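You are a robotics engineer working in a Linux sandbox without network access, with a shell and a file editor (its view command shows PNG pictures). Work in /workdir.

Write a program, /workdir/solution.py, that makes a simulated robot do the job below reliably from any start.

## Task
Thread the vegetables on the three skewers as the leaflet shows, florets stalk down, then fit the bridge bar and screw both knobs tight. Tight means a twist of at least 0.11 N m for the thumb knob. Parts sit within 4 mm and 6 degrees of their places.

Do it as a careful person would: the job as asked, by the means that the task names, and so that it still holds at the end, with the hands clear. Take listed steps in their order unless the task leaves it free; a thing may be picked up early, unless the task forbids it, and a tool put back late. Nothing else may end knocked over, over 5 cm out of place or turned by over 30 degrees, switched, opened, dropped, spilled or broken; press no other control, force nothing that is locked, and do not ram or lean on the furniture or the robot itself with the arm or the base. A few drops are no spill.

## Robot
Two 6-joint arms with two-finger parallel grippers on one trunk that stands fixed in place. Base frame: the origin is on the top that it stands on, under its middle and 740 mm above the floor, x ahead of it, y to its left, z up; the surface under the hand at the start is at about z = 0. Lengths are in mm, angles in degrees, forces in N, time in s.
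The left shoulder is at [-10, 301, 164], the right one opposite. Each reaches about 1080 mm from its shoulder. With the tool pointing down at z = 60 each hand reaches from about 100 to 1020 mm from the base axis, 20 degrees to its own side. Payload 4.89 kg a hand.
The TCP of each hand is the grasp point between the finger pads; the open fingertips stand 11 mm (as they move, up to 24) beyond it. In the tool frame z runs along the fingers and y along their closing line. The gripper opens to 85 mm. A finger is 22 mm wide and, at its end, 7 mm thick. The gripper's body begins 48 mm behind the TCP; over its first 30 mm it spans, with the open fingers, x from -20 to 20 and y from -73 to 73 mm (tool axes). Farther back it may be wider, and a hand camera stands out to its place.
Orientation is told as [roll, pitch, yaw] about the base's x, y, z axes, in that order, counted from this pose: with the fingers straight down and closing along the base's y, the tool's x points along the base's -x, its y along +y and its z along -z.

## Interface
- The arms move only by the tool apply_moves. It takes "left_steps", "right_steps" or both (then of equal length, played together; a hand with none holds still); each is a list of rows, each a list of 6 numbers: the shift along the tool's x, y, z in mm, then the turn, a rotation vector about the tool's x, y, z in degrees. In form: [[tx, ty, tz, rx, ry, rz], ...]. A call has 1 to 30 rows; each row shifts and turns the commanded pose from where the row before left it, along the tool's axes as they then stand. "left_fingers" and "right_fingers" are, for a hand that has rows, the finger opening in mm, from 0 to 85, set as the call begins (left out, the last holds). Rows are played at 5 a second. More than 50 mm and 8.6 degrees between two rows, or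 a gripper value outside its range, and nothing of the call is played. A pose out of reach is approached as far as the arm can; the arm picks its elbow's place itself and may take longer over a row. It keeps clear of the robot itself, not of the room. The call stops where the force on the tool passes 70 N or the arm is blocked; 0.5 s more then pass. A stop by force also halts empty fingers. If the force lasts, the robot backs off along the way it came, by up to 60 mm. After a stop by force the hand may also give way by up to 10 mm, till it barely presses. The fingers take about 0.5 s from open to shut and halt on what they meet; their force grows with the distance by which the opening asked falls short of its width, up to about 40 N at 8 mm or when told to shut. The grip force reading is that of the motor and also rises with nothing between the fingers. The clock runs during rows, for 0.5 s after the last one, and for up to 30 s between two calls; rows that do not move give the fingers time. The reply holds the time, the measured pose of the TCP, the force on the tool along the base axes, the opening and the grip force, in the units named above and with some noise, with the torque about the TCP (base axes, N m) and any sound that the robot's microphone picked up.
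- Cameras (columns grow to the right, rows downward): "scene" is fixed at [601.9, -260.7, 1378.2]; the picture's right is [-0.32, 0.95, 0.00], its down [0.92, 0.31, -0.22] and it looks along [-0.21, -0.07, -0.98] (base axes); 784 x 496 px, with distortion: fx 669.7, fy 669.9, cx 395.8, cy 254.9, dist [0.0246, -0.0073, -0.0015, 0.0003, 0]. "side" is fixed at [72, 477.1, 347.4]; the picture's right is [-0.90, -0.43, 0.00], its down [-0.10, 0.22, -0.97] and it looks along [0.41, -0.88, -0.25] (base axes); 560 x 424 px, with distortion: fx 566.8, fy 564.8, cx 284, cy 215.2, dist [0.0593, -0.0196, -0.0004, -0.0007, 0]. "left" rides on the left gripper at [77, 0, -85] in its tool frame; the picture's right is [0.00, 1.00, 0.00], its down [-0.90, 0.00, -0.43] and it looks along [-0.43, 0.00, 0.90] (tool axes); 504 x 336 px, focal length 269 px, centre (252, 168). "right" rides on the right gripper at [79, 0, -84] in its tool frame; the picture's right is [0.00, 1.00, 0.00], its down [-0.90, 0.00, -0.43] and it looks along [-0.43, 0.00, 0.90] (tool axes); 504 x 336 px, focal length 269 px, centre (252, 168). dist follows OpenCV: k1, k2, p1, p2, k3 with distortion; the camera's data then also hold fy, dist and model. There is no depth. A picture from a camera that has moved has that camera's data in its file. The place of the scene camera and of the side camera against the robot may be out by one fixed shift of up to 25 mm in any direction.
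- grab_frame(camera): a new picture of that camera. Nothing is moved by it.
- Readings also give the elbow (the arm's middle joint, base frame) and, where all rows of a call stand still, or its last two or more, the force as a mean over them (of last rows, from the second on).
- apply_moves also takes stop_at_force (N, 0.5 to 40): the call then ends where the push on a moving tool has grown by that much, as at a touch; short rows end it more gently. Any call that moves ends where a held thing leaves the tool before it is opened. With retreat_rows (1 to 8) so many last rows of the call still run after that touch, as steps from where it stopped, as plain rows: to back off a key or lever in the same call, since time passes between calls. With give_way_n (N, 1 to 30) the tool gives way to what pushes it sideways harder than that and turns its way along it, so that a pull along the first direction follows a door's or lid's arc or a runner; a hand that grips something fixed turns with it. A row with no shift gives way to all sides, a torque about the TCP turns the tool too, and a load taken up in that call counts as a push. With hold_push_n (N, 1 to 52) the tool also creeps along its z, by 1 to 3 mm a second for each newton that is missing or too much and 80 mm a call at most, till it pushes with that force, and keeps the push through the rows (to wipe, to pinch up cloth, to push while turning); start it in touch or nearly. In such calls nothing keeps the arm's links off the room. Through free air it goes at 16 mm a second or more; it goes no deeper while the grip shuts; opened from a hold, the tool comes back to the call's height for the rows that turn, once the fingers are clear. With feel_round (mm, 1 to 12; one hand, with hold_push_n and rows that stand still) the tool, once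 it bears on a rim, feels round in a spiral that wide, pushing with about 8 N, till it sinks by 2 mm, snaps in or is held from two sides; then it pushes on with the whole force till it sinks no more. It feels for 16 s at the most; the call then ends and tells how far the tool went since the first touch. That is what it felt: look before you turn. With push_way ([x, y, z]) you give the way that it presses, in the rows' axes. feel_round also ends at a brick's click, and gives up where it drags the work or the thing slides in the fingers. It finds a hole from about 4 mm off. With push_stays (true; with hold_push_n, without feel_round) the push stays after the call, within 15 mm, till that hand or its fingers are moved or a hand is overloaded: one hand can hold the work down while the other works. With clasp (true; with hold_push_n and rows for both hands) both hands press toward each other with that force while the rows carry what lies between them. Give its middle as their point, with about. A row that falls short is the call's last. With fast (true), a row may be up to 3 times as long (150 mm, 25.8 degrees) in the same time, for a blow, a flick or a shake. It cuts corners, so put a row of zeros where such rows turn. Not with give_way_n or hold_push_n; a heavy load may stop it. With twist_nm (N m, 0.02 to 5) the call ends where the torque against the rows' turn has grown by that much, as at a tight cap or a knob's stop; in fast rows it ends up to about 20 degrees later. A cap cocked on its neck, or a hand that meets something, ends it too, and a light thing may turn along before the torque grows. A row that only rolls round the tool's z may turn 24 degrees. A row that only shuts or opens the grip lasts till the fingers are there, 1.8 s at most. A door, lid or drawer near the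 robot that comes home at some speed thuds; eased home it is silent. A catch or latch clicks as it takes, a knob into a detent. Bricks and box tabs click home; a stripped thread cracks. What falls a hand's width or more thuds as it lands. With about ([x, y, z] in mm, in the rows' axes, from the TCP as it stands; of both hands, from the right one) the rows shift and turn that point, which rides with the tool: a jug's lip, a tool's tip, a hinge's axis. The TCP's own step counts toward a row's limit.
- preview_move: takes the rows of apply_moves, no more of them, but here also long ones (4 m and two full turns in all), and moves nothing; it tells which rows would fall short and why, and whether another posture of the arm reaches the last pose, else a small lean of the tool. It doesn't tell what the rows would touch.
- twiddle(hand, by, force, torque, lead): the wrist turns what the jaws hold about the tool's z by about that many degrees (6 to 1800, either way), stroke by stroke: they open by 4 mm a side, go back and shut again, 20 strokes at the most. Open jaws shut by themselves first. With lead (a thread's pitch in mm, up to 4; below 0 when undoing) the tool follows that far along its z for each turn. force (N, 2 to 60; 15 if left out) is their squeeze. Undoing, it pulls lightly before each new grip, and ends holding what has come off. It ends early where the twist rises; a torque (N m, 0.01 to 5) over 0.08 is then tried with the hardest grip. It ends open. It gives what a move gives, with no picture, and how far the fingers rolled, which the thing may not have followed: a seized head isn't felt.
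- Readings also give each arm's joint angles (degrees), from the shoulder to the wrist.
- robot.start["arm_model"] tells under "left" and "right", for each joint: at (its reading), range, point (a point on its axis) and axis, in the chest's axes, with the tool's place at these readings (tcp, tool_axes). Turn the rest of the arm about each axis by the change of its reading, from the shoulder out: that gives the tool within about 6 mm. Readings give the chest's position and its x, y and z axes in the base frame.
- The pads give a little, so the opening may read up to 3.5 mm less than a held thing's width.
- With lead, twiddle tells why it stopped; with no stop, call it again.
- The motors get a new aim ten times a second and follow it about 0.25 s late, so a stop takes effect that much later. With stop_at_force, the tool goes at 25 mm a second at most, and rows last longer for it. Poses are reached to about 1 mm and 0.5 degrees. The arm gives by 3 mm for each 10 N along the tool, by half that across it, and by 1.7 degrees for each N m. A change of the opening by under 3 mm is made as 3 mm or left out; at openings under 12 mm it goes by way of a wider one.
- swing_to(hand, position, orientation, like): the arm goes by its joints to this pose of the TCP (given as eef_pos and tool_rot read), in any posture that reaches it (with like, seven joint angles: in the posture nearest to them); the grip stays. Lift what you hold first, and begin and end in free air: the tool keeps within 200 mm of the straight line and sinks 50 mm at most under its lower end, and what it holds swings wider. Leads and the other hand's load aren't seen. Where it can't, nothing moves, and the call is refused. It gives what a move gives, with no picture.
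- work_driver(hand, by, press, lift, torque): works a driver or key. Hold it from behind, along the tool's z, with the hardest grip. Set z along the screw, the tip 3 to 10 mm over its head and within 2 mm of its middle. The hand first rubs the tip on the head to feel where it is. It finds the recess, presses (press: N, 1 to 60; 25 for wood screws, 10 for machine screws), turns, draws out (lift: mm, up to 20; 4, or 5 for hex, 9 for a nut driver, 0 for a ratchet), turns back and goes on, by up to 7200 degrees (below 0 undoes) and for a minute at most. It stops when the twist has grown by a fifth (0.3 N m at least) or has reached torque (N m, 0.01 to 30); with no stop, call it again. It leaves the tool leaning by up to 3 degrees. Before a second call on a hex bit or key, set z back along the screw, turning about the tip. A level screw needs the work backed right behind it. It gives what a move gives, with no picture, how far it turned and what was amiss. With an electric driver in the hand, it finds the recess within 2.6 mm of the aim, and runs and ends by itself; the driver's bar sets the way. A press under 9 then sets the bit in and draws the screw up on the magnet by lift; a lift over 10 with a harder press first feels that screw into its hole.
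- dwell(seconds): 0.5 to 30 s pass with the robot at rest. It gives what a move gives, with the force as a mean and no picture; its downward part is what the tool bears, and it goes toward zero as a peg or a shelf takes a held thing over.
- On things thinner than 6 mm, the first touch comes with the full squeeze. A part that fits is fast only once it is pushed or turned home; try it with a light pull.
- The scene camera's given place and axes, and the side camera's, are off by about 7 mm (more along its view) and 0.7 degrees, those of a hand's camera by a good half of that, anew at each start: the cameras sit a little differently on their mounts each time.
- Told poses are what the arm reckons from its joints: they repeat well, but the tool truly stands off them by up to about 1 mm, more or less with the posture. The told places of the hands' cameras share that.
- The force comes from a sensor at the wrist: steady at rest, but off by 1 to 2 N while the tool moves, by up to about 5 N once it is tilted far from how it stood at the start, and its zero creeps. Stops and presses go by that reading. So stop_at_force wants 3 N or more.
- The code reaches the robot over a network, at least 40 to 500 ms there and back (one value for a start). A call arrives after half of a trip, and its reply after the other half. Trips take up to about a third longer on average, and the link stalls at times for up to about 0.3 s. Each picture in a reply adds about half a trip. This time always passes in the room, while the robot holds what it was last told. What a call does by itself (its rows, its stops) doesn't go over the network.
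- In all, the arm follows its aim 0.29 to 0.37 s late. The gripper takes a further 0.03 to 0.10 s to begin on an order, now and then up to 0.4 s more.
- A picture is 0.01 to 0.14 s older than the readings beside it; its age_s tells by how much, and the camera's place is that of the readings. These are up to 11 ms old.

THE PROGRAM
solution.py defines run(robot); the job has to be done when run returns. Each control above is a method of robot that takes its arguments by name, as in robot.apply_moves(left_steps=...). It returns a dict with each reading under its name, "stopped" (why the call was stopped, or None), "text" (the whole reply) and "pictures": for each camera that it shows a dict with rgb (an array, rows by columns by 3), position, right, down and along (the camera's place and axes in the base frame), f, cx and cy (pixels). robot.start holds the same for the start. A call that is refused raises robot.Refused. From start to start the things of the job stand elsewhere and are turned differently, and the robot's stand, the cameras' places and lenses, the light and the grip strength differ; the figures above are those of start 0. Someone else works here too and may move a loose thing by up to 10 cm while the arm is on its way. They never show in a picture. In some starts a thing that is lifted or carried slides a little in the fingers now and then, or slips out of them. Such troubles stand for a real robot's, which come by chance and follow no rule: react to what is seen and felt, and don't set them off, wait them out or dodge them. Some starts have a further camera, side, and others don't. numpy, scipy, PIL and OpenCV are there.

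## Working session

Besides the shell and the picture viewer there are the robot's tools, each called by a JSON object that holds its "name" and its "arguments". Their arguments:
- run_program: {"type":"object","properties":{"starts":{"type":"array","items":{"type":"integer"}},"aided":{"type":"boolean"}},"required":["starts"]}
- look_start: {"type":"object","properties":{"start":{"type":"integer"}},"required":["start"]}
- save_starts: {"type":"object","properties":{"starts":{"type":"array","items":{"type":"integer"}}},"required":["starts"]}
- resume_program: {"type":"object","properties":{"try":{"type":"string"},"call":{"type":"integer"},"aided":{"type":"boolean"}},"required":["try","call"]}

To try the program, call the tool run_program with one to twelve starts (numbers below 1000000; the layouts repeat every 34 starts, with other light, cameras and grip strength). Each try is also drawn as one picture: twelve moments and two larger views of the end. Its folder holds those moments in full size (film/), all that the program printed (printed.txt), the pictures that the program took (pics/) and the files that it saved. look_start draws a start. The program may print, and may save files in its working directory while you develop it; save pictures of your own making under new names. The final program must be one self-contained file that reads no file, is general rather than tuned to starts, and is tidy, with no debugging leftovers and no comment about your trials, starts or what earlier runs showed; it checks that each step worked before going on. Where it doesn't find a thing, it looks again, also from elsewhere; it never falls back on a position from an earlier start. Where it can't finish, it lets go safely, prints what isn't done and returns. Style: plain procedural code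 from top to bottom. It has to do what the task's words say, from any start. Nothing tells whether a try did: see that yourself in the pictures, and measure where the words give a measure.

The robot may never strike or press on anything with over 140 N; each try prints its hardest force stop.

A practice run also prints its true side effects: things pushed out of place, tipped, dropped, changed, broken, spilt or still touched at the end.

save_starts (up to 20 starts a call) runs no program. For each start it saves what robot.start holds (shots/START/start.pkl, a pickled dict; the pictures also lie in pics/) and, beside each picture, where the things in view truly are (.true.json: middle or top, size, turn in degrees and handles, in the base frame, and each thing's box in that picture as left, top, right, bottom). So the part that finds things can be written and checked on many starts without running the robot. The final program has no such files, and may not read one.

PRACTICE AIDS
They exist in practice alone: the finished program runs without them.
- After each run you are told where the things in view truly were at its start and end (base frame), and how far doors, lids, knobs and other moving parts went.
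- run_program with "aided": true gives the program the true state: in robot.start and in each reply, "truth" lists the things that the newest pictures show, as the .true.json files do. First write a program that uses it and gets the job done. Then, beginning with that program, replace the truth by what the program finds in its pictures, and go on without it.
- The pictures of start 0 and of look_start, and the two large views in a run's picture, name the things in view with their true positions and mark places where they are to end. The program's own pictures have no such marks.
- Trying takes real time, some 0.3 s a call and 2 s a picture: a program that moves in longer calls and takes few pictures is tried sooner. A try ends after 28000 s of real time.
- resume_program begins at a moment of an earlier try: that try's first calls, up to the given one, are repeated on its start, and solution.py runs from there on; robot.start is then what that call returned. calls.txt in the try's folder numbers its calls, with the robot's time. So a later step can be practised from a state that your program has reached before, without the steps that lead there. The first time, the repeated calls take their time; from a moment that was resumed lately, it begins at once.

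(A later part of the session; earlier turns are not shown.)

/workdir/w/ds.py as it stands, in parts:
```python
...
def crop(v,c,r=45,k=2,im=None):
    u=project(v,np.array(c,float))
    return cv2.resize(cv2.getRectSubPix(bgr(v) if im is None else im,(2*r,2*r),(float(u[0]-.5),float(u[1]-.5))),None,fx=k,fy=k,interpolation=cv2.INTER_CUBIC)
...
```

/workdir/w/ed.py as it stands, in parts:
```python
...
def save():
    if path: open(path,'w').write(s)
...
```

View /workdir/runs/047_start204/film.png

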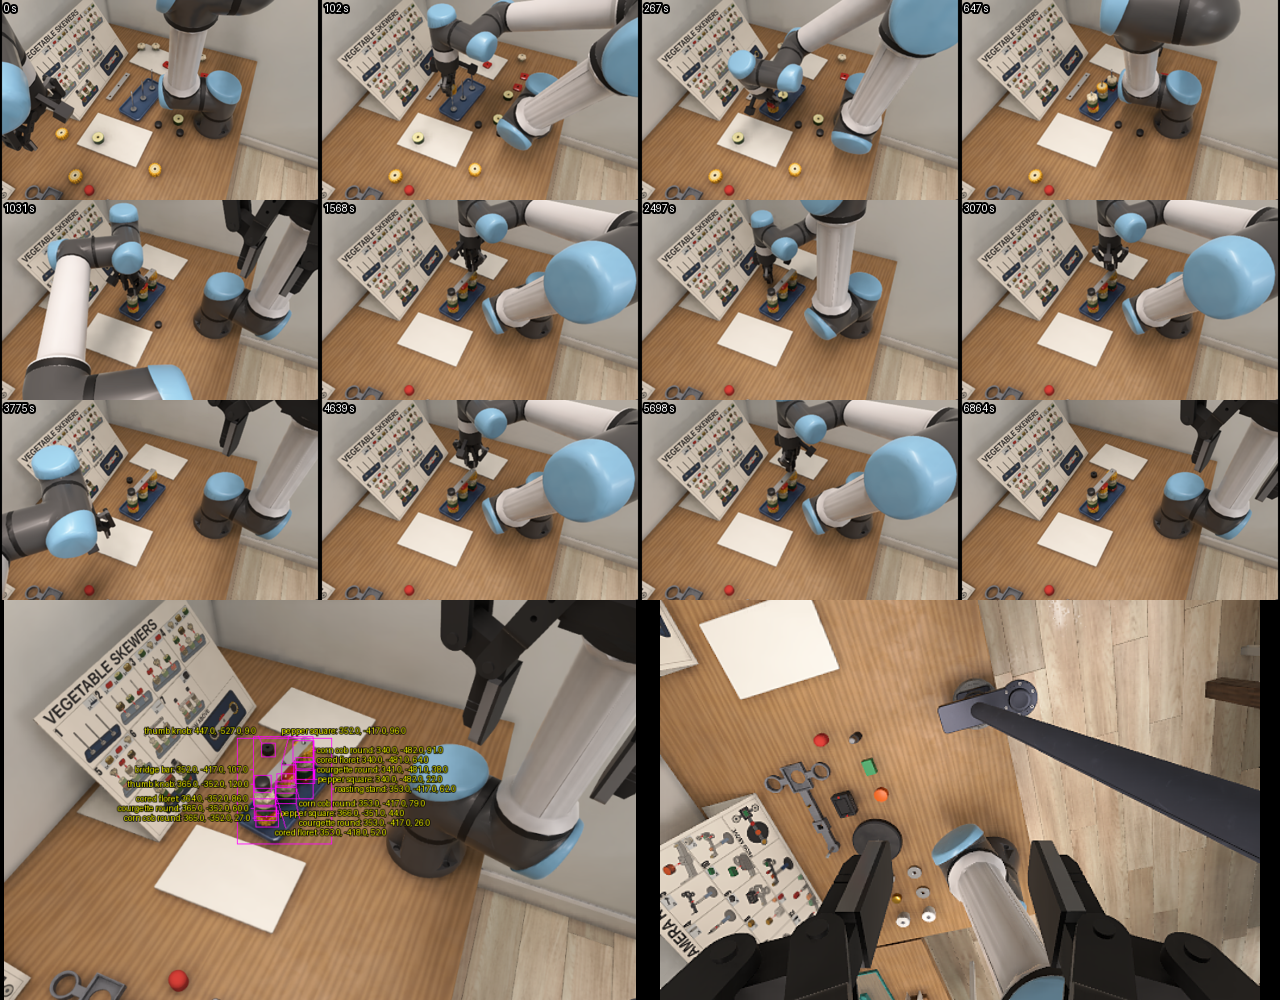

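```bash
cd /workdir; head -3 runs/047_start204/calls.txt; grep -n -E "twiddle" runs/047_start204/calls.txt | head -30; sed -n 640,800p runs/047_start204/calls.txt | awk '{printf "%s | ", $0} END {print ""}' | cut -c1-6000
```

```text
1 0.2 s preview_move
2 6.5 s apply_moves
3 6.6 s preview_move
560:560 922.9 s twiddle
561:561 974.0 s twiddle
562:562 1030.9 s twiddle
640 1138.6 s grab_frame | 641 1138.8 s preview_move | 642 1143.2 s apply_moves | 643 1143.3 s grab_frame | 644 1144.5 s preview_move | 645 1147.5 s apply_moves | 646 1147.5 s grab_frame | 647 1147.7 s preview_move | 648 1150.2 s apply_moves | 649 1150.2 s grab_frame | 650 1152.5 s apply_moves | 651 1152.6 s preview_move | 652 1159.3 s apply_moves | 653 1161.4 s apply_moves | 654 1161.4 s grab_frame | 655 1165.1 s apply_moves | 656 1166.5 s apply_moves | 657 1168.6 s apply_moves | 658 1168.7 s grab_frame | 659 1170.6 s apply_moves | 660 1170.9 s preview_move | 661 1174.8 s apply_moves | 662 1178.5 s apply_moves | 663 1179.9 s apply_moves | 664 1181.8 s apply_moves | 665 1181.9 s preview_move | 666 1186.6 s apply_moves | 667 1186.6 s grab_frame | 668 1186.8 s preview_move | 669 1189.7 s apply_moves | 670 1189.7 s grab_frame | 671 1191.4 s preview_move | 672 1195.7 s apply_moves | 673 1195.8 s preview_move | 674 1200.3 s apply_moves | 675 1200.3 s grab_frame | 676 1200.5 s preview_move | 677 1205.0 s apply_moves | 678 1205.0 s grab_frame | 679 1207.3 s apply_moves | 680 1207.4 s preview_move | 681 1208.7 s apply_moves | 682 1208.8 s grab_frame | 683 1212.5 s apply_moves | 684 1214.0 s apply_moves | 685 1215.8 s apply_moves | 686 1215.9 s grab_frame | 687 1217.8 s apply_moves | 688 1218.0 s preview_move | 689 1221.6 s apply_moves | 690 1221.7 s grab_frame | 691 1223.8 s apply_moves | 692 1225.5 s apply_moves | 693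 1227.9 s apply_moves | 694 1229.2 s apply_moves | 695 1230.5 s apply_moves | 696 1232.8 s apply_moves | 697 1234.1 s apply_moves | 698 1235.4 s apply_moves | 699 1236.6 s apply_moves | 700 1238.8 s apply_moves | 701 1240.0 s apply_moves | 702 1241.5 s apply_moves | 703 1243.8 s apply_moves | 704 1245.1 s apply_moves | 705 1246.4 s apply_moves | 706 1248.6 s apply_moves | 707 1249.9 s apply_moves | 708 1251.1 s apply_moves | 709 1252.4 s apply_moves | 710 1254.4 s apply_moves | 711 1255.7 s apply_moves | 712 1257.3 s apply_moves | 713 1258.6 s apply_moves | 714 1260.8 s apply_moves | 715 1262.1 s apply_moves | 716 1263.5 s apply_moves | 717 1263.6 s preview_move | 718 1264.9 s apply_moves | 719 1265.0 s grab_frame | 720 1267.1 s apply_moves | 721 1268.8 s apply_moves | 722 1270.0 s apply_moves | 723 1272.0 s apply_moves | 724 1273.3 s apply_moves | 725 1274.6 s apply_moves | 726 1275.8 s apply_moves | 727 1277.6 s apply_moves | 728 1278.9 s apply_moves | 729 1280.1 s apply_moves | 730 1281.4 s apply_moves | 731 1283.3 s apply_moves | 732 1284.5 s apply_moves | 733 1286.0 s apply_moves | 734 1287.3 s apply_moves | 735 1289.3 s apply_moves | 736 1290.6 s apply_moves | 737 1291.8 s apply_moves | 738 1294.2 s apply_moves | 739 1295.5 s apply_moves | 740 1296.8 s apply_moves | 741 1298.0 s apply_moves | 742 1300.0 s apply_moves | 743 1301.3 s apply_moves | 744 1302.7 s apply_moves | 745 1304.0 s apply_moves | 746 1306.0 s apply_moves | 747 1307.3 s apply_moves | 748 1308.8 s apply_moves | 749 1308.9 s preview_move | 750 1310.1 s apply_moves | 751 1310.2 s grab_frame | 752 1312.3 s apply_moves | 753 1314.0 s apply_moves | 754 1316.5 s apply_moves | 755 1317.7 s apply_moves | 756 1319.0 s apply_moves | 757 1321.3 s apply_moves | 758 1322.6 s apply_moves | 759 1323.9 s apply_moves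 | 760 1326.2 s apply_moves | 761 1327.5 s apply_moves | 762 1328.9 s apply_moves | 763 1330.2 s apply_moves | 764 1332.4 s apply_moves | 765 1333.7 s apply_moves | 766 1335.2 s apply_moves | 767 1336.4 s apply_moves | 768 1338.4 s apply_moves | 769 1339.7 s apply_moves | 770 1341.0 s apply_moves | 771 1343.4 s apply_moves | 772 1344.7 s apply_moves | 773 1346.1 s apply_moves | 774 1347.4 s apply_moves | 775 1349.2 s apply_moves | 776 1350.5 s apply_moves | 777 1351.9 s apply_moves | 778 1354.4 s apply_moves | 779 1355.6 s apply_moves | 780 1357.1 s apply_moves | 781 1358.4 s apply_moves | 782 1360.3 s apply_moves | 783 1361.6 s apply_moves | 784 1362.9 s apply_moves | 785 1365.2 s apply_moves | 786 1366.5 s apply_moves | 787 1368.0 s apply_moves | 788 1369.2 s apply_moves | 789 1371.2 s apply_moves | 790 1372.5 s apply_moves | 791 1374.0 s apply_moves | 792 1375.2 s apply_moves | 793 1377.3 s apply_moves | 794 1378.6 s apply_moves | 795 1380.1 s apply_moves | 796 1380.4 s preview_move | 797 1384.3 s apply_moves | 798 1388.2 s apply_moves | 799 1389.7 s apply_moves | 800 1391.5 s apply_moves | 
```

```bash
cd /workdir; ls runs/047_start204/pics | grep png | sort -n | awk -F_ '$1>=530 && $1<=830' | tr '\n' ' '; cat > w/mont.py <<'E'
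import sys,glob,os
from PIL import Image,ImageDraw
def mont(run,calls,out,cols=4,scale=1.0,crop=None):
    ims=[]
    for c in calls:
        f=[p for p in glob.glob(f'/workdir/runs/{run}/pics/*.png') if int(os.path.basename(p).split('_')[0])==c]
        if not f: continue
        im=Image.open(f[0]).convert('RGB')
        if crop: im=im.crop(crop)
        im=im.resize((int(im.width*scale),int(im.height*scale)),Image.LANCZOS)
        ImageDraw.Draw(im).text((3,3),os.path.basename(f[0]),fill=(255,255,0))
        ims.append(im)
    w,h=ims[0].size; rows=-(-len(ims)//cols)
    M=Image.new('RGB',(w*cols,h*rows))
    for k,im in enumerate(ims): M.paste(im,((k%cols)*w,(k//cols)*h))
    M.save(out)
if __name__=='__main__':
    run,a,b=sys.argv[1],int(sys.argv[2]),int(sys.argv[3])
    mont(run,range(a,b+1),'/tmp/m.png',int(sys.argv[4]) if len(sys.argv)>4 else 4,float(sys.argv[5]) if len(sys.argv)>5 else 0.75)
E
python3 w/mont.py 047_start204 563 660 4 0.75
```

```text
532_right.png 539_right.png 552_right.png 557_left.png 560_left.png 564_left.png 570_left.png 574_left.png 578_left.png 596_left.png 612_left.png 621_left.png 624_left.png 627_left.png 631_left.png 635_left.png 644_left.png 647_left.png 650_left.png 653_left.png 657_left.png 662_left.png 671_left.png 674_left.png 677_left.png 680_left.png 684_left.png 688_left.png 697_left.png 700_left.png 704_left.png 707_left.png 712_left.png 716_left.png 725_left.png 728_left.png 733_right.png 736_right.png 741_right.png 745_right.png 749_right.png 778_right.png 811_right.png 
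```

View /tmp/m.png

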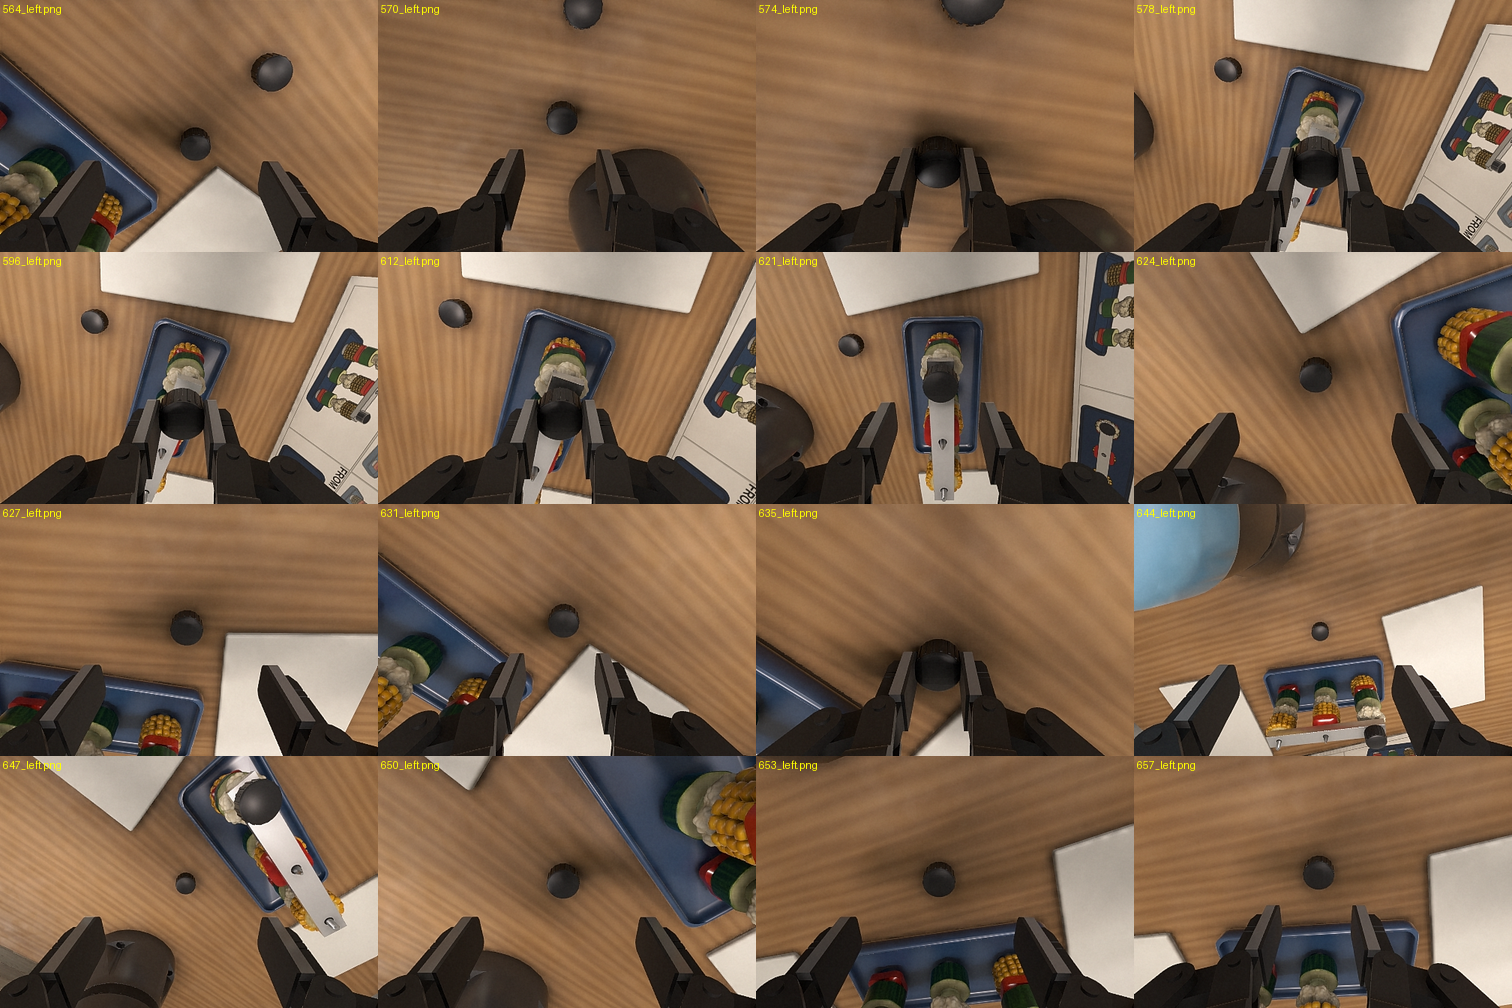

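```bash
cd /workdir; python3 w/mont.py 047_start204 661 900 5 0.6;  ls runs/047_start204/pics | grep png | sort -n | awk -F_ '$1>=830 && $1<=1300' | tr '\n' ' '
```

```text
864_right.png 867_right.png 870_right.png 873_right.png 877_right.png 882_right.png 886_right.png 916_right.png 948_right.png 1002_right.png 1005_right.png 1008_right.png 1011_right.png 1015_right.png 1019_right.png 1024_right.png 1057_right.png 1087_right.png 1142_right.png 1145_right.png 1148_right.png 1151_right.png 1155_right.png 1160_right.png 1166_right.png 1169_right.png 1172_right.png 1175_right.png 1179_right.png 1183_right.png 1187_right.png 1217_right.png 1245_right.png 1299_right.png 
```

View /tmp/m.png

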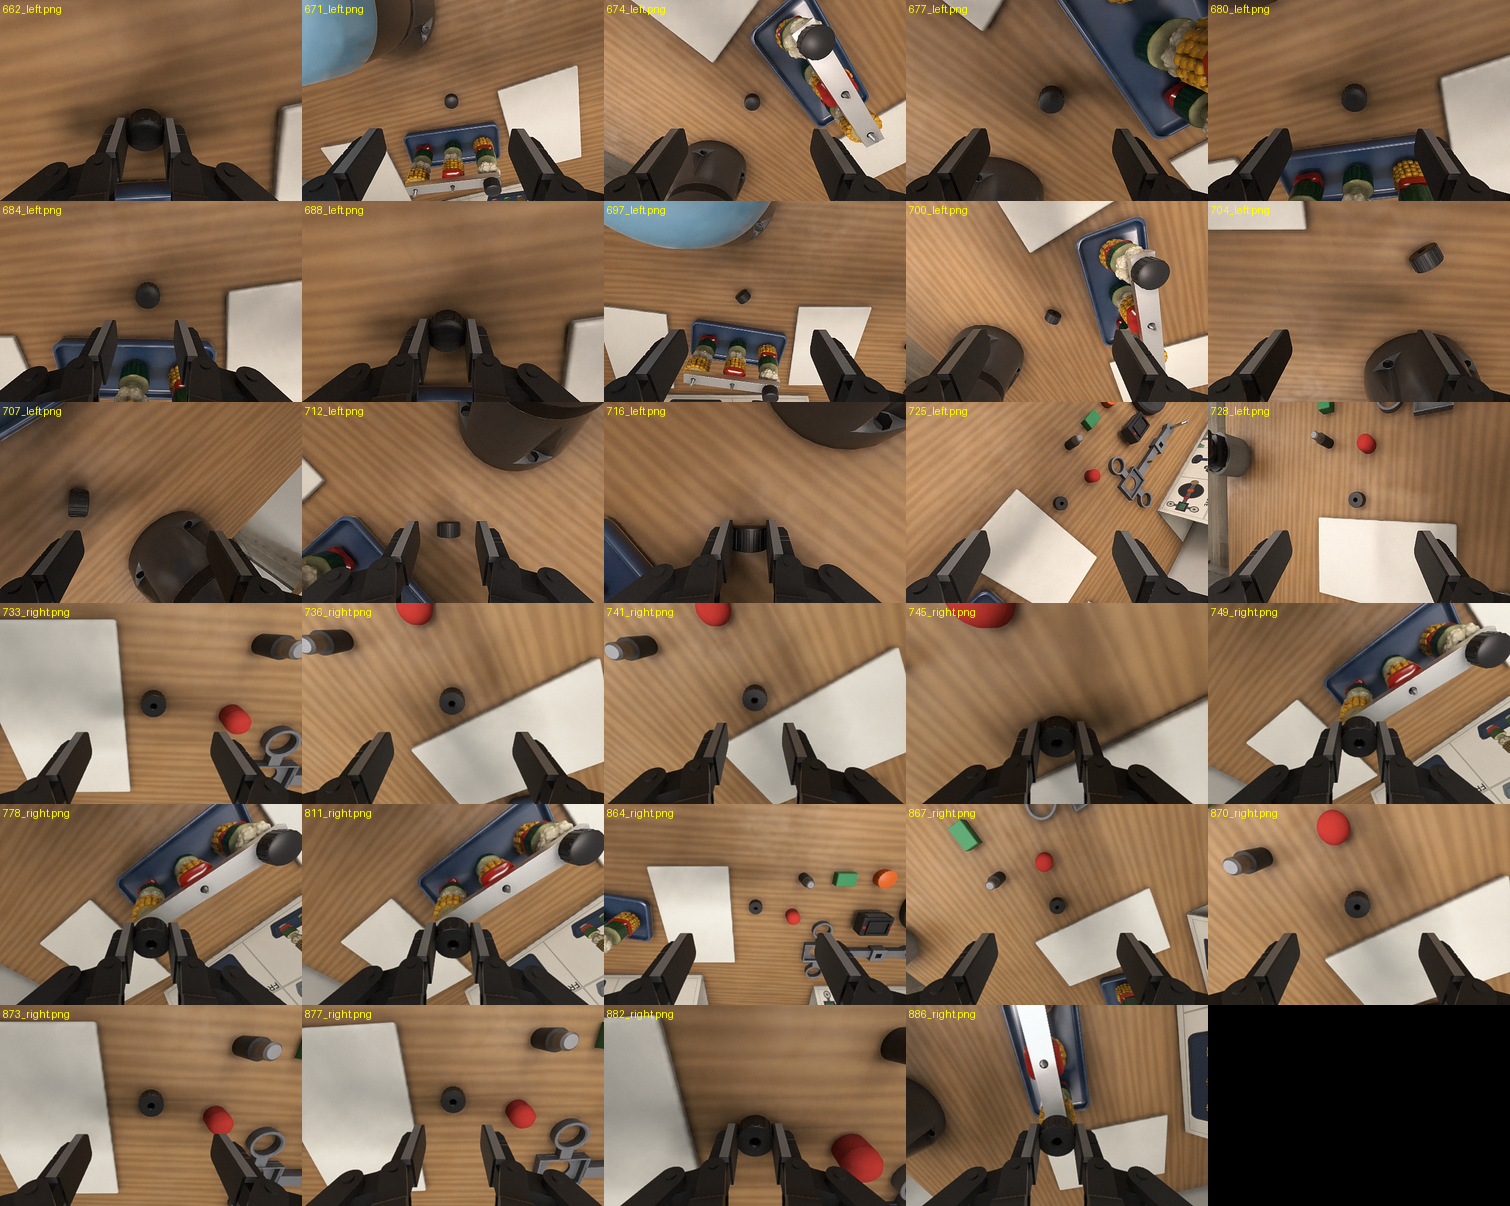

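```bash
cd /workdir; cat src/a_head.py src/e_fit.py src/f_find.py
```

```text
"""Thread the vegetables on the three skewers, fit the bridge bar and screw both knobs tight.

Lengths are in mm, angles in degrees. A pose is a 4 x 4 matrix in the base frame. A part's own
frame lies in its middle, with z along its hole.
"""
import itertools

import cv2
import numpy as np
from scipy import ndimage, optimize
from scipy.sparse import csgraph
from scipy.spatial.transform import Rotation

UP = np.array([0.0, 0.0, 1.0])
TOOL_DOWN = np.diag([-1.0, 1.0, -1.0])

# The leaflet's steps 2 to 5, each from the reader's left to the right.
LAYERS = [("corn", "courgette", "pepper"),
          ("pepper", "floret", "courgette"),
          ("courgette", "corn", "floret"),
          ("floret", "pepper", "corn")]

SKEWERS = ("left", "middle", "right")

HEIGHT = {"corn": 22.0, "courgette": 20.0, "pepper": 12.0, "floret": 32.0, "knob": 17.0, "bar": 10.0}
WIDTH = {"corn": 43.0, "courgette": 40.0, "pepper": 36.0, "floret": 41.0, "knob": 27.0, "bar": 22.0}
BAR_LENGTH = 164.0
SKEWER_PITCH = 66.0
SKEWER_TOP = 124.0
COLLAR_TOP = 16.0
BOARD_TOP = 8.0
TRAY_FLOOR = 4.0


# ---------------------------------------------------------------- poses

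def unit(v):
    return v / np.maximum(np.linalg.norm(v, axis=-1, keepdims=True), 1e-9)


def make_pose(place, axes=np.eye(3)):
    place, axes = np.asarray(place, float), np.asarray(axes, float)
    pose = np.zeros(np.broadcast_shapes(place.shape[:-1], axes.shape[:-2]) + (4, 4))
    pose[..., :3, :3], pose[..., :3, 3], pose[..., 3, 3] = axes, place, 1.0
    return pose


def turn(vector):
    return Rotation.from_rotvec(vector, degrees=True).as_matrix()


def turn_between(axes, other):
    return Rotation.from_matrix(axes.T @ other).as_rotvec(degrees=True)


def shifted(pose, by):
    return make_pose(pose[..., :3, 3] + by, pose[..., :3, :3])


def carry(pose, points):
    return points @ np.swapaxes(pose[..., :3, :3], -1, -2) + pose[..., None, :3, 3]


def tool_axes(roll, pitch, yaw):
    return Rotation.from_euler("xyz", [roll, pitch, yaw], degrees=True).as_matrix() @ TOOL_DOWN


def distance(pose, other):
    """How far apart two poses are, seen from above."""
    return np.linalg.norm(pose[:2, 3] - other[:2, 3])


def alike(pose, other):
    """Whether two poses are turned nearly the same way."""
    return np.trace(pose[:3, :3].T @ other[:3, :3]) > 2.95


def heading(pose):
    return np.degrees(np.arctan2(pose[1, 0], pose[0, 0]))


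def tilt(pose):
    return np.degrees(np.arccos(np.clip(pose[..., 2, 2], -1, 1)))


# ---------------------------------------------------------------- fitting a shape to its edges in the pictures

def rings(*levels, x=0.0, half=(0.0, 0.0)):
    """Points on circles (radius, z) round the z axis; with half, on rectangles with corners that round."""
    angle = (np.arange(32) + 0.5) * np.pi / 16
    way = np.c_[np.cos(angle), np.sin(angle)]
    return np.vstack([np.c_[radius * way + np.sign(way) * half + [x, 0], np.full(32, z)] for radius, z in levels])


def both_faces(radius, z, material, role, **shape):
    return [(rings((radius, side * z), **shape), material, role) for side in (1, -1)]


# Each shape is a list of convex pieces: their points, their material, and what they are.
SHAPE = {
    "corn": [(rings((19.6, -11), (20.8, -8), (20.8, 8), (19.6, 11)), "corn", "body")]
    + both_faces(15.3, 11, "pale", "face") + both_faces(3.7, 11, "pale", "hole"),
    "courgette": [(rings((19.5, -10), (19.5, 10)), "courgette", "body")]
    + both_faces(19.0, 10, "flesh", "face") + both_faces(3.7, 10, "pale", "hole"),
    "pepper": [(rings((5.5, -6), (7.5, -3), (7.5, 2), (4.5, 6), half=(10.3, 10.3)), "pepper", "body")]
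    + both_faces(0.8, 6, "pepper", "hole", half=(2.7, 2.7)),
    "floret": [(rings((14, -6), (18, -3), (19.3, 2), (18, 7), (14, 12), (7, 15.5)), "floret", "body"),
               (rings((10.5, -16), (11.5, -8)), "pale", "body"), (rings((3.9, 15.5)), "pale", "hole"),
               (rings((3.9, -16)), "pale", "hole"), (rings((10.5, -16)), "flesh", "face")],
    "knob": [(rings((13.3, -8.5), (13.3, 7), (9, 8.5)), "knob", "body")],
    "bar": both_faces(0.1, 5, "metal", "face", half=(81.9, 10.9))
    + [hole for x in (-SKEWER_PITCH, 0, SKEWER_PITCH) for hole in both_faces(3.9, 5, "metal", "hole", x=x)],
    "bar on edge": both_faces(0.1, 11, "metal", "face", half=(81.9, 4.9)),
    "stand": [(rings((14.5, 15.7), half=(90.8, 35.8)), "tray", "body")]}


def corners_of(kind, pose):
    return carry(pose, np.vstack([points for points, _, _ in SHAPE[kind]]))


def contours(kind, pose, view):
    """Where the shape's edges should show: points on them, their outward directions, material and role."""
    found, hulls = [], []
    eye = (view["eye"][:3, 3] - pose[:3, 3]) @ pose[:3, :3]
    for points, material, role in SHAPE[kind]:
        if role != "body" and unit(eye - points.mean(0))[2] * np.sign(points[0, 2]) < 0.3:
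            continue
        points = carry(pose, points)
        pixels = project(view, points).astype(np.float32)
        order = cv2.convexHull(pixels, returnPoints=False)[:, 0]
        sides = pixels[np.roll(order, -1)] - pixels[order]
        run = np.r_[0, np.cumsum(np.linalg.norm(sides, axis=1) + 1e-6)]
        count = int(np.clip(run[-1] / 4, 12, 140))
        marks = (np.arange(count) + 0.5) * run[-1] / count
        side = np.searchsorted(run, marks) - 1
        share = ((marks - run[side]) / np.diff(run)[side])[:, None]
        points = (1 - share) * points[order[side]] + share * points[np.roll(order, -1)[side]]
        found.append((points, unit(sides[side] @ [[0, -1], [1, 0]]), material, role))
        hulls.append(pixels[order] if role == "body" else None)
    for number, (points, outward, material, role) in enumerate(found):
        pixels = project(view, points)
        shown = np.min([sample(view["free"], pixels + step * outward) for step in (-3, 3)], axis=0) > 0.9
        for other, hull in enumerate(hulls):
            if role == "body" and hull is not None and other != number:
                shown &= [cv2.pointPolygonTest(hull, pixel, False) < 0 for pixel in (pixels + 2 * outward).tolist()]
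        if shown.any():
            yield points[shown], outward[shown], material, role


def nearest_edges(view, pixels, outward, material, role, reach):
    """How far out from these pixels the material's edge truly lies, and how plain it is there, from 0 to 1."""
    steps = np.arange(-2 * reach - 5, 2 * reach + 6) / 2
    line = pixels[:, None] + steps[:, None] * outward[:, None]
    tone, inside = sample(view["tone"], line), sample(view["maps"][material], line)
    rise = tone[:, 7:-3] - tone[:, 3:-7]
    if role == "hole":
        strength = np.maximum(rise.sum(-1), 0) / 1.7 * (0.3 + 0.7 * inside[:, 10:])
    elif material == "tray":
        strength = np.maximum(rise[..., 0] - rise[..., 2], 0) * inside[:, :-10]
    else:
        strength = np.linalg.norm(rise, axis=-1) * np.maximum(inside[:, :-10] - 0.85 * inside[:, 10:], 0)
    steps = steps[5:-5]
    best = np.argmax(strength / (1 + (steps / reach) ** 2), axis=1)
    peak = strength[np.arange(len(best)), best]
    near = np.maximum(strength - 0.6 * peak[:, None], 0) * (abs(steps - steps[best][:, None]) <= 1.5) + 1e-9
    return near @ steps / near.sum(1), ramp(peak, 0.1, 0.7)


def fit_shape(kind, pose, views, slack, reaches=(12, 8, 5, 4, 3, 3), slack_axes=np.eye(3)):
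    """Moves the shape from this pose till its edges lie on those in the views. slack tells how far it may be
    off along and about the axes. Returns the pose and, for each role, the share of edges that agree."""
    first = pose
    stiff = np.diag(1 / np.asarray(slack, float)) @ np.kron(np.eye(2), slack_axes.T)
    for reach in reaches:
        slopes, offsets, weights, roles = [np.zeros((0, 6))], [[]], [[]], []
        for view in views:
            for points, outward, material, role in contours(kind, pose, view):
                pixels = project(view, points)
                offset, plain = nearest_edges(view, pixels, outward, material, role, reach)
                slope = np.stack([np.sum((project(view, points + 0.1 * axis) - pixels) * outward, 1) * 10
                                  for axis in np.eye(3)], 1)
                slopes.append(np.c_[slope, np.radians(np.cross(points - pose[:3, 3], slope))])
                offsets.append(offset)
                weights.append(plain)
                roles += [role] * len(points)
        slopes, offsets, weights, roles = np.vstack(slopes), np.hstack(offsets), np.hstack(weights), np.array(roles)
        strayed = np.r_[pose[:3, 3] - first[:3, 3], turn_between(pose[:3, :3].T, first[:3, :3].T)]
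        change = np.zeros(6)
        for _ in range(4):
            trust = 0.4 * weights / (1 + ((offsets - slopes @ change) / (reach / 3)) ** 2)
            change = np.linalg.solve((slopes.T * trust) @ slopes + stiff.T @ stiff,
                                     (slopes.T * trust) @ offsets - stiff.T @ stiff @ strayed)
        pose = make_pose(pose[:3, 3] + change[:3], turn(change[3:]) @ pose[:3, :3])
    agree = weights / (1 + ((offsets - slopes @ change) / 1.5) ** 4)
    scores = {role: float(agree[roles == role].mean()) for role in set(roles)}
    scores["all"] = float(agree.sum() / (len(agree) + 3))
    return pose, scores


# ---------------------------------------------------------------- finding things on the table

MAP_STEP = 3.0
MAP_X, MAP_Y = np.arange(-40.0, 790.0, MAP_STEP), np.arange(-1080.0, 520.0, MAP_STEP)
MAP = np.stack(np.broadcast_arrays(MAP_X[:, None], MAP_Y, 0.0), -1)
LEAFLET_LIMIT = 495.0
WORK_AREA = 400.0


def map_cells(points):
    cells = np.round((points[..., :2] - MAP[0, 0, :2]) / MAP_STEP).astype(int)
    return tuple(np.moveaxis(np.clip(cells, 0, np.array(MAP.shape[:2]) - 1), -1, 0))


def seen_as(views, points, material):
    """For each point, whether some view shows this material right behind it."""
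    shares = [sample(view["maps"][material] * view["free"], project(view, points)) for view in views]
    return np.max(shares, axis=0) > 0.6


def measure_room(cell):
    """Takes the walls to stand where the wood ends, and leaflets where the far strip of the table is hidden."""
    wood = ndimage.binary_opening(seen_as(cell["survey"], MAP, "wood"), np.ones((3, 3)))
    rows, columns = MAP_Y[wood[MAP_X > 60].sum(0) > 12], MAP_X[wood.sum(1) > 12]
    cell["side_wall"] = min(cell["arm_extent"], rows.min(initial=0.0) - 6)
    cell["far_wall"] = max(LEAFLET_LIMIT + 200, columns.max(initial=0.0) + 6)
    hidden = ndimage.label((wood[(MAP_X > 630) & (MAP_X < 680)].sum(0) < 3) & (MAP_Y > cell["side_wall"]))[0]
    fronts = np.max(wood * np.where(MAP_X < 630, MAP_X, 0)[:, None], axis=0)
    cell["leaflets"] = [(max(LEAFLET_LIMIT, np.percentile(fronts[strip][8:-8], 85) - 2),
                         MAP_Y[strip][0] - 3, MAP_Y[strip][-1] + 3)
                        for strip, in ndimage.find_objects(hidden) if len(MAP_Y[strip]) > 30]


def clear_of_furniture(cell, view):
    """The pixels that neither the robot, a leaflet nor a threaded part hides."""
    mask = view["free"].copy()
    for front, low, high in cell["leaflets"]:
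        blot_out(mask, view, [(front + back, y, z) for y in np.linspace(low, high, 12)
                              for back, z in ((0, 0), (45, 90), (90, 180), (135, 265), (230, 0))])
    for shoulder in cell["shoulder"].values():
        blot_out(mask, view, rings((79, 0), (79, 22)) + shoulder * [1, 1, 0])
    for index, stack in enumerate(cell["stacks"]):
        if stack:
            column = rings((23, COLLAR_TOP), (23, stack_top(cell, index)))
            blot_out(mask, view, column + skewer_foot(cell["stand"], index))
    if cell["bar_on"]:
        blot_out(mask, view, carry(cell["stand"], rings((3, 100), (3, 132), half=(82, 12))))
    return mask


def top_view(cell, views, z=15.0):
    """The views laid out as one map from above: each material's share, and how well each spot was seen."""
    points, total, maps = MAP + z * UP, np.zeros(MAP.shape[:2]), {}
    for view in views:
        sight = view["eye"][:3, 3] - points
        steep, pixels = unit(sight)[..., 2], project(view, points)
        in_front = sight @ view["eye"][:3, 2] < -30
        weight = sample(clear_of_furniture(cell, view), pixels) * ramp(steep, 0.55, 1.0) ** 2 * in_front
        total += weight
        for name in ("wood", "white", "glare", "tray", "metal", "corn", "courgette", "pepper", "floret", "knob"):
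            maps[name] = maps.get(name, 0) + weight * sample(view["maps"][name], pixels)
    on_table = (MAP[..., 1] > cell["side_wall"] + 8) & (MAP[..., 0] < cell["far_wall"] - 8) & (total > 0.01)
    shares = {name: (share * on_table / (total + 1e-6)).astype(np.float32) for name, share in maps.items()}
    return dict(shares, seen=total)


def mean_round(image, outer, inner=0.0):
    steps = np.arange(-20, 21) * MAP_STEP
    off = np.hypot(steps[:, None], steps)
    ring = (off <= outer) & (off >= inner)
    return cv2.filter2D(image, -1, ring / ring.sum())


def round_spot(image, radius, surround=1.0):
    """For each cell, how well a disc of this radius stands out from its surround."""
    return mean_round(image, radius - 2) - surround * mean_round(image, radius + 14, radius + 8)


def peaks(score, least, apart):
    """The map's cells with the highest scores, best first."""
    cells = np.argwhere((score == ndimage.maximum_filter(score, 5)) & (score > least))
    kept = []
    for spot in sorted(map(tuple, cells), key=lambda spot: -score[spot])[:200]:
        if all(np.linalg.norm(MAP[spot] - MAP[other]) > apart for other in kept):
            kept.append(spot)
    return kept


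def best_box(image, inner, outer):
    """For each cell, how well a box of these half sizes stands out from its surround, and its best heading."""
    steps = np.arange(-42, 43) * MAP_STEP
    headings, scores = np.arange(-180, 0, 5), []
    for angle in np.radians(headings):
        x = abs(steps[:, None] * np.cos(angle) + steps * np.sin(angle))
        y = abs(steps * np.cos(angle) - steps[:, None] * np.sin(angle))
        box = (x < inner[0]) & (y < inner[1])
        surround = (x < outer[0]) & (y < outer[1]) & ((x > inner[0] + 6) | (y > inner[1] + 6))
        scores.append(cv2.filter2D(image, -1, box / box.sum() - surround / surround.sum()))
    return np.max(scores, axis=0), headings[np.argmax(scores, axis=0)]


def candidates(chart, kind):
    """Rough poses of what looks like this kind in the map, with their scores, best first."""
    if kind == "stand":
        score, angle = best_box(chart["tray"], (100, 46), (116, 62))
    elif kind == "bar":
        score, angle = best_box(chart["metal"], (79, 8), (92, 22))
    else:
        radius, angle = WIDTH[kind] / 2, np.zeros(MAP.shape[:2])
        if kind in ("courgette", "floret"):
            score = (round_spot(chart[kind] - chart["glare"], radius)
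                     + np.maximum(round_spot(chart["glare"], radius, 3.0), 0))
        else:
            score = round_spot(chart[kind], radius)
        if kind == "corn":
            score *= 1.4
        elif kind != "pepper":
            score -= 2 * mean_round(chart["corn"], 22)
    z, least = HEIGHT.get(kind, 0.0) / 2, {"bar": 0.45, "knob": 0.36}.get(kind, 0.25)
    return [(make_pose(MAP[spot] + z * UP, turn(angle[spot] * UP)), score[spot]) for spot in peaks(score, least, 30)]


def doubt(cell, pose, score):
    """How unlikely a find is to be a part of this job: by its looks, and by how far it lies from the stand."""
    return distance(pose, cell["stand"]) + 4 * max(abs(pose[1, 3] - cell["stand"][1, 3]) - WORK_AREA, 0) - 1000 * score


def still_there(part, found, in_sight):
    """Whether a noted part is neither gone nor outdone by a much plainer find at its place."""
    scores = [score for pose, score in found if distance(part["pose"], pose) < 25]
    if not scores:
        return not in_sight[map_cells(part["pose"][:3, 3])]
    return part["sure"] or max(scores) < part["score"] + 0.15


def note_parts(cell, chart, kinds):
    """Brings the list of loose parts up to date with what the map shows."""
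    in_sight = ndimage.minimum_filter(chart["seen"], 17) > 0.15
    for kind in kinds:
        found = [(pose, score) for pose, score in candidates(chart, kind)
                 if min(cell["far_wall"] - pose[0, 3], pose[1, 3] - cell["side_wall"]) > 16]
        found = sorted(found, key=lambda find: doubt(cell, *find))[:6]
        cell["parts"] = [part for part in cell["parts"] if part["kind"] != kind or still_there(part, found, in_sight)]
        for pose, score in found:
            if all(part["kind"] != kind or distance(part["pose"], pose) >= 25 for part in cell["parts"]):
                cell["parts"].append({"kind": kind, "pose": pose, "score": score, "sure": False, "hands failed": []})


def fit_stand(rough, views):
    pose, scores = fit_shape("stand", rough, views, [20, 20, 0.01, 0.01, 0.01, 10], (20, 12, 6, 3, 3))
    return pose, scores["all"]


def measure_stand(cell, views):
    """Finds the stand by its tray's outline, where it was or else anywhere in the views. Returns whether it did."""
    views = [dict(view, free=clear_of_furniture(cell, view)) for view in views]
    fits = [fit_stand(cell["stand"], views)]
    if fits[0][1] < 0.88:
        fits += [fit_stand(rough, views) for rough, _ in candidates(top_view(cell, views), "stand")[:1]]
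    pose, score = max(fits, key=lambda fit: fit[1])
    if score > 0.7:
        cell["stand"] = make_pose(pose[:3, 3] * [1, 1, 0], turn((heading(pose) % 180 - 180) * UP))
    return score > 0.7


def lying_ways(kind):
    """The turns in which a part of this kind may lie, the usual ones first."""
    spins = (0, 30, 60) if kind == "pepper" else (0,)
    yield [turn(spin * UP) for spin in spins]
    leans = {"floret": (25, 56, 90, 125), "bar": (25, 50)}.get(kind, (25, 55, 90))
    yield ([turn(way * UP) @ turn([lean, 0, 0]) @ turn(spin * UP)
            for lean in leans for way in range(0, 360, 180 if kind == "bar" else 45) for spin in spins[:2]]
           + [turn([180, 0, 0])] * (kind == "floret"))


def measure_part(kind, rough, views):
    """A loose part's pose from close views, with its score."""
    best, best_score, slack, reaches = rough, 0.0, [15, 15, 8, 15, 15, 25], (14, 10, 6, 4, 3)
    for ways in lying_ways(kind):
        for way in ways:
            pose, scores = fit_shape(kind, make_pose(rough[:3, 3], rough[:3, :3] @ way), views, slack, reaches)
            score = (2 * scores["all"] + scores.get("hole", scores["all"])) / 3
            if score > best_score:
                best, best_score = pose, score
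        if best_score > 0.68:
            break
    if kind == "bar" and best_score < 0.68:
        pose, scores = fit_shape("bar on edge", shifted(rough, 6 * UP), views, slack, (20,) + reaches)
        if scores["all"] > best_score:
            return pose @ make_pose([0, 0, 0], turn([90, 0, 0])), scores["all"]
    return settle(kind, best, views), best_score


def settle(kind, pose, views):
    """Refines a loose part's pose; one that lies nearly flat on the table or a board is taken to do so exactly."""
    if kind not in ("floret", "knob") and pose[2, 2] < 0:
        pose = pose @ make_pose([0, 0, 0], turn([180, 0, 0]))
    pose, scores = fit_shape(kind, pose, views, [5, 5, 5, 8, 8, 8], (4, 3, 3))
    foot = pose[2, 3] - HEIGHT[kind] / 2
    level = min((0.0, BOARD_TOP), key=lambda z: abs(z - foot))
    if tilt(pose) < (20 if kind == "bar" else 14) and abs(level - foot) < 4:
        flat = make_pose(pose[:3, 3] + (level - foot) * UP, turn(heading(pose) * UP))
        flat, flat_scores = fit_shape(kind, flat, views, [5, 5, 0.05, 0.05, 0.05, 8], (4, 3, 3))
        rise = np.hypot(pose[2, 0] * (BAR_LENGTH if kind == "bar" else WIDTH[kind]), pose[2, 1] * WIDTH[kind])
        if flat_scores["all"] > scores["all"] - (0.2 if rise < 5.5 else 0.05):
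            return flat
    return pose
```

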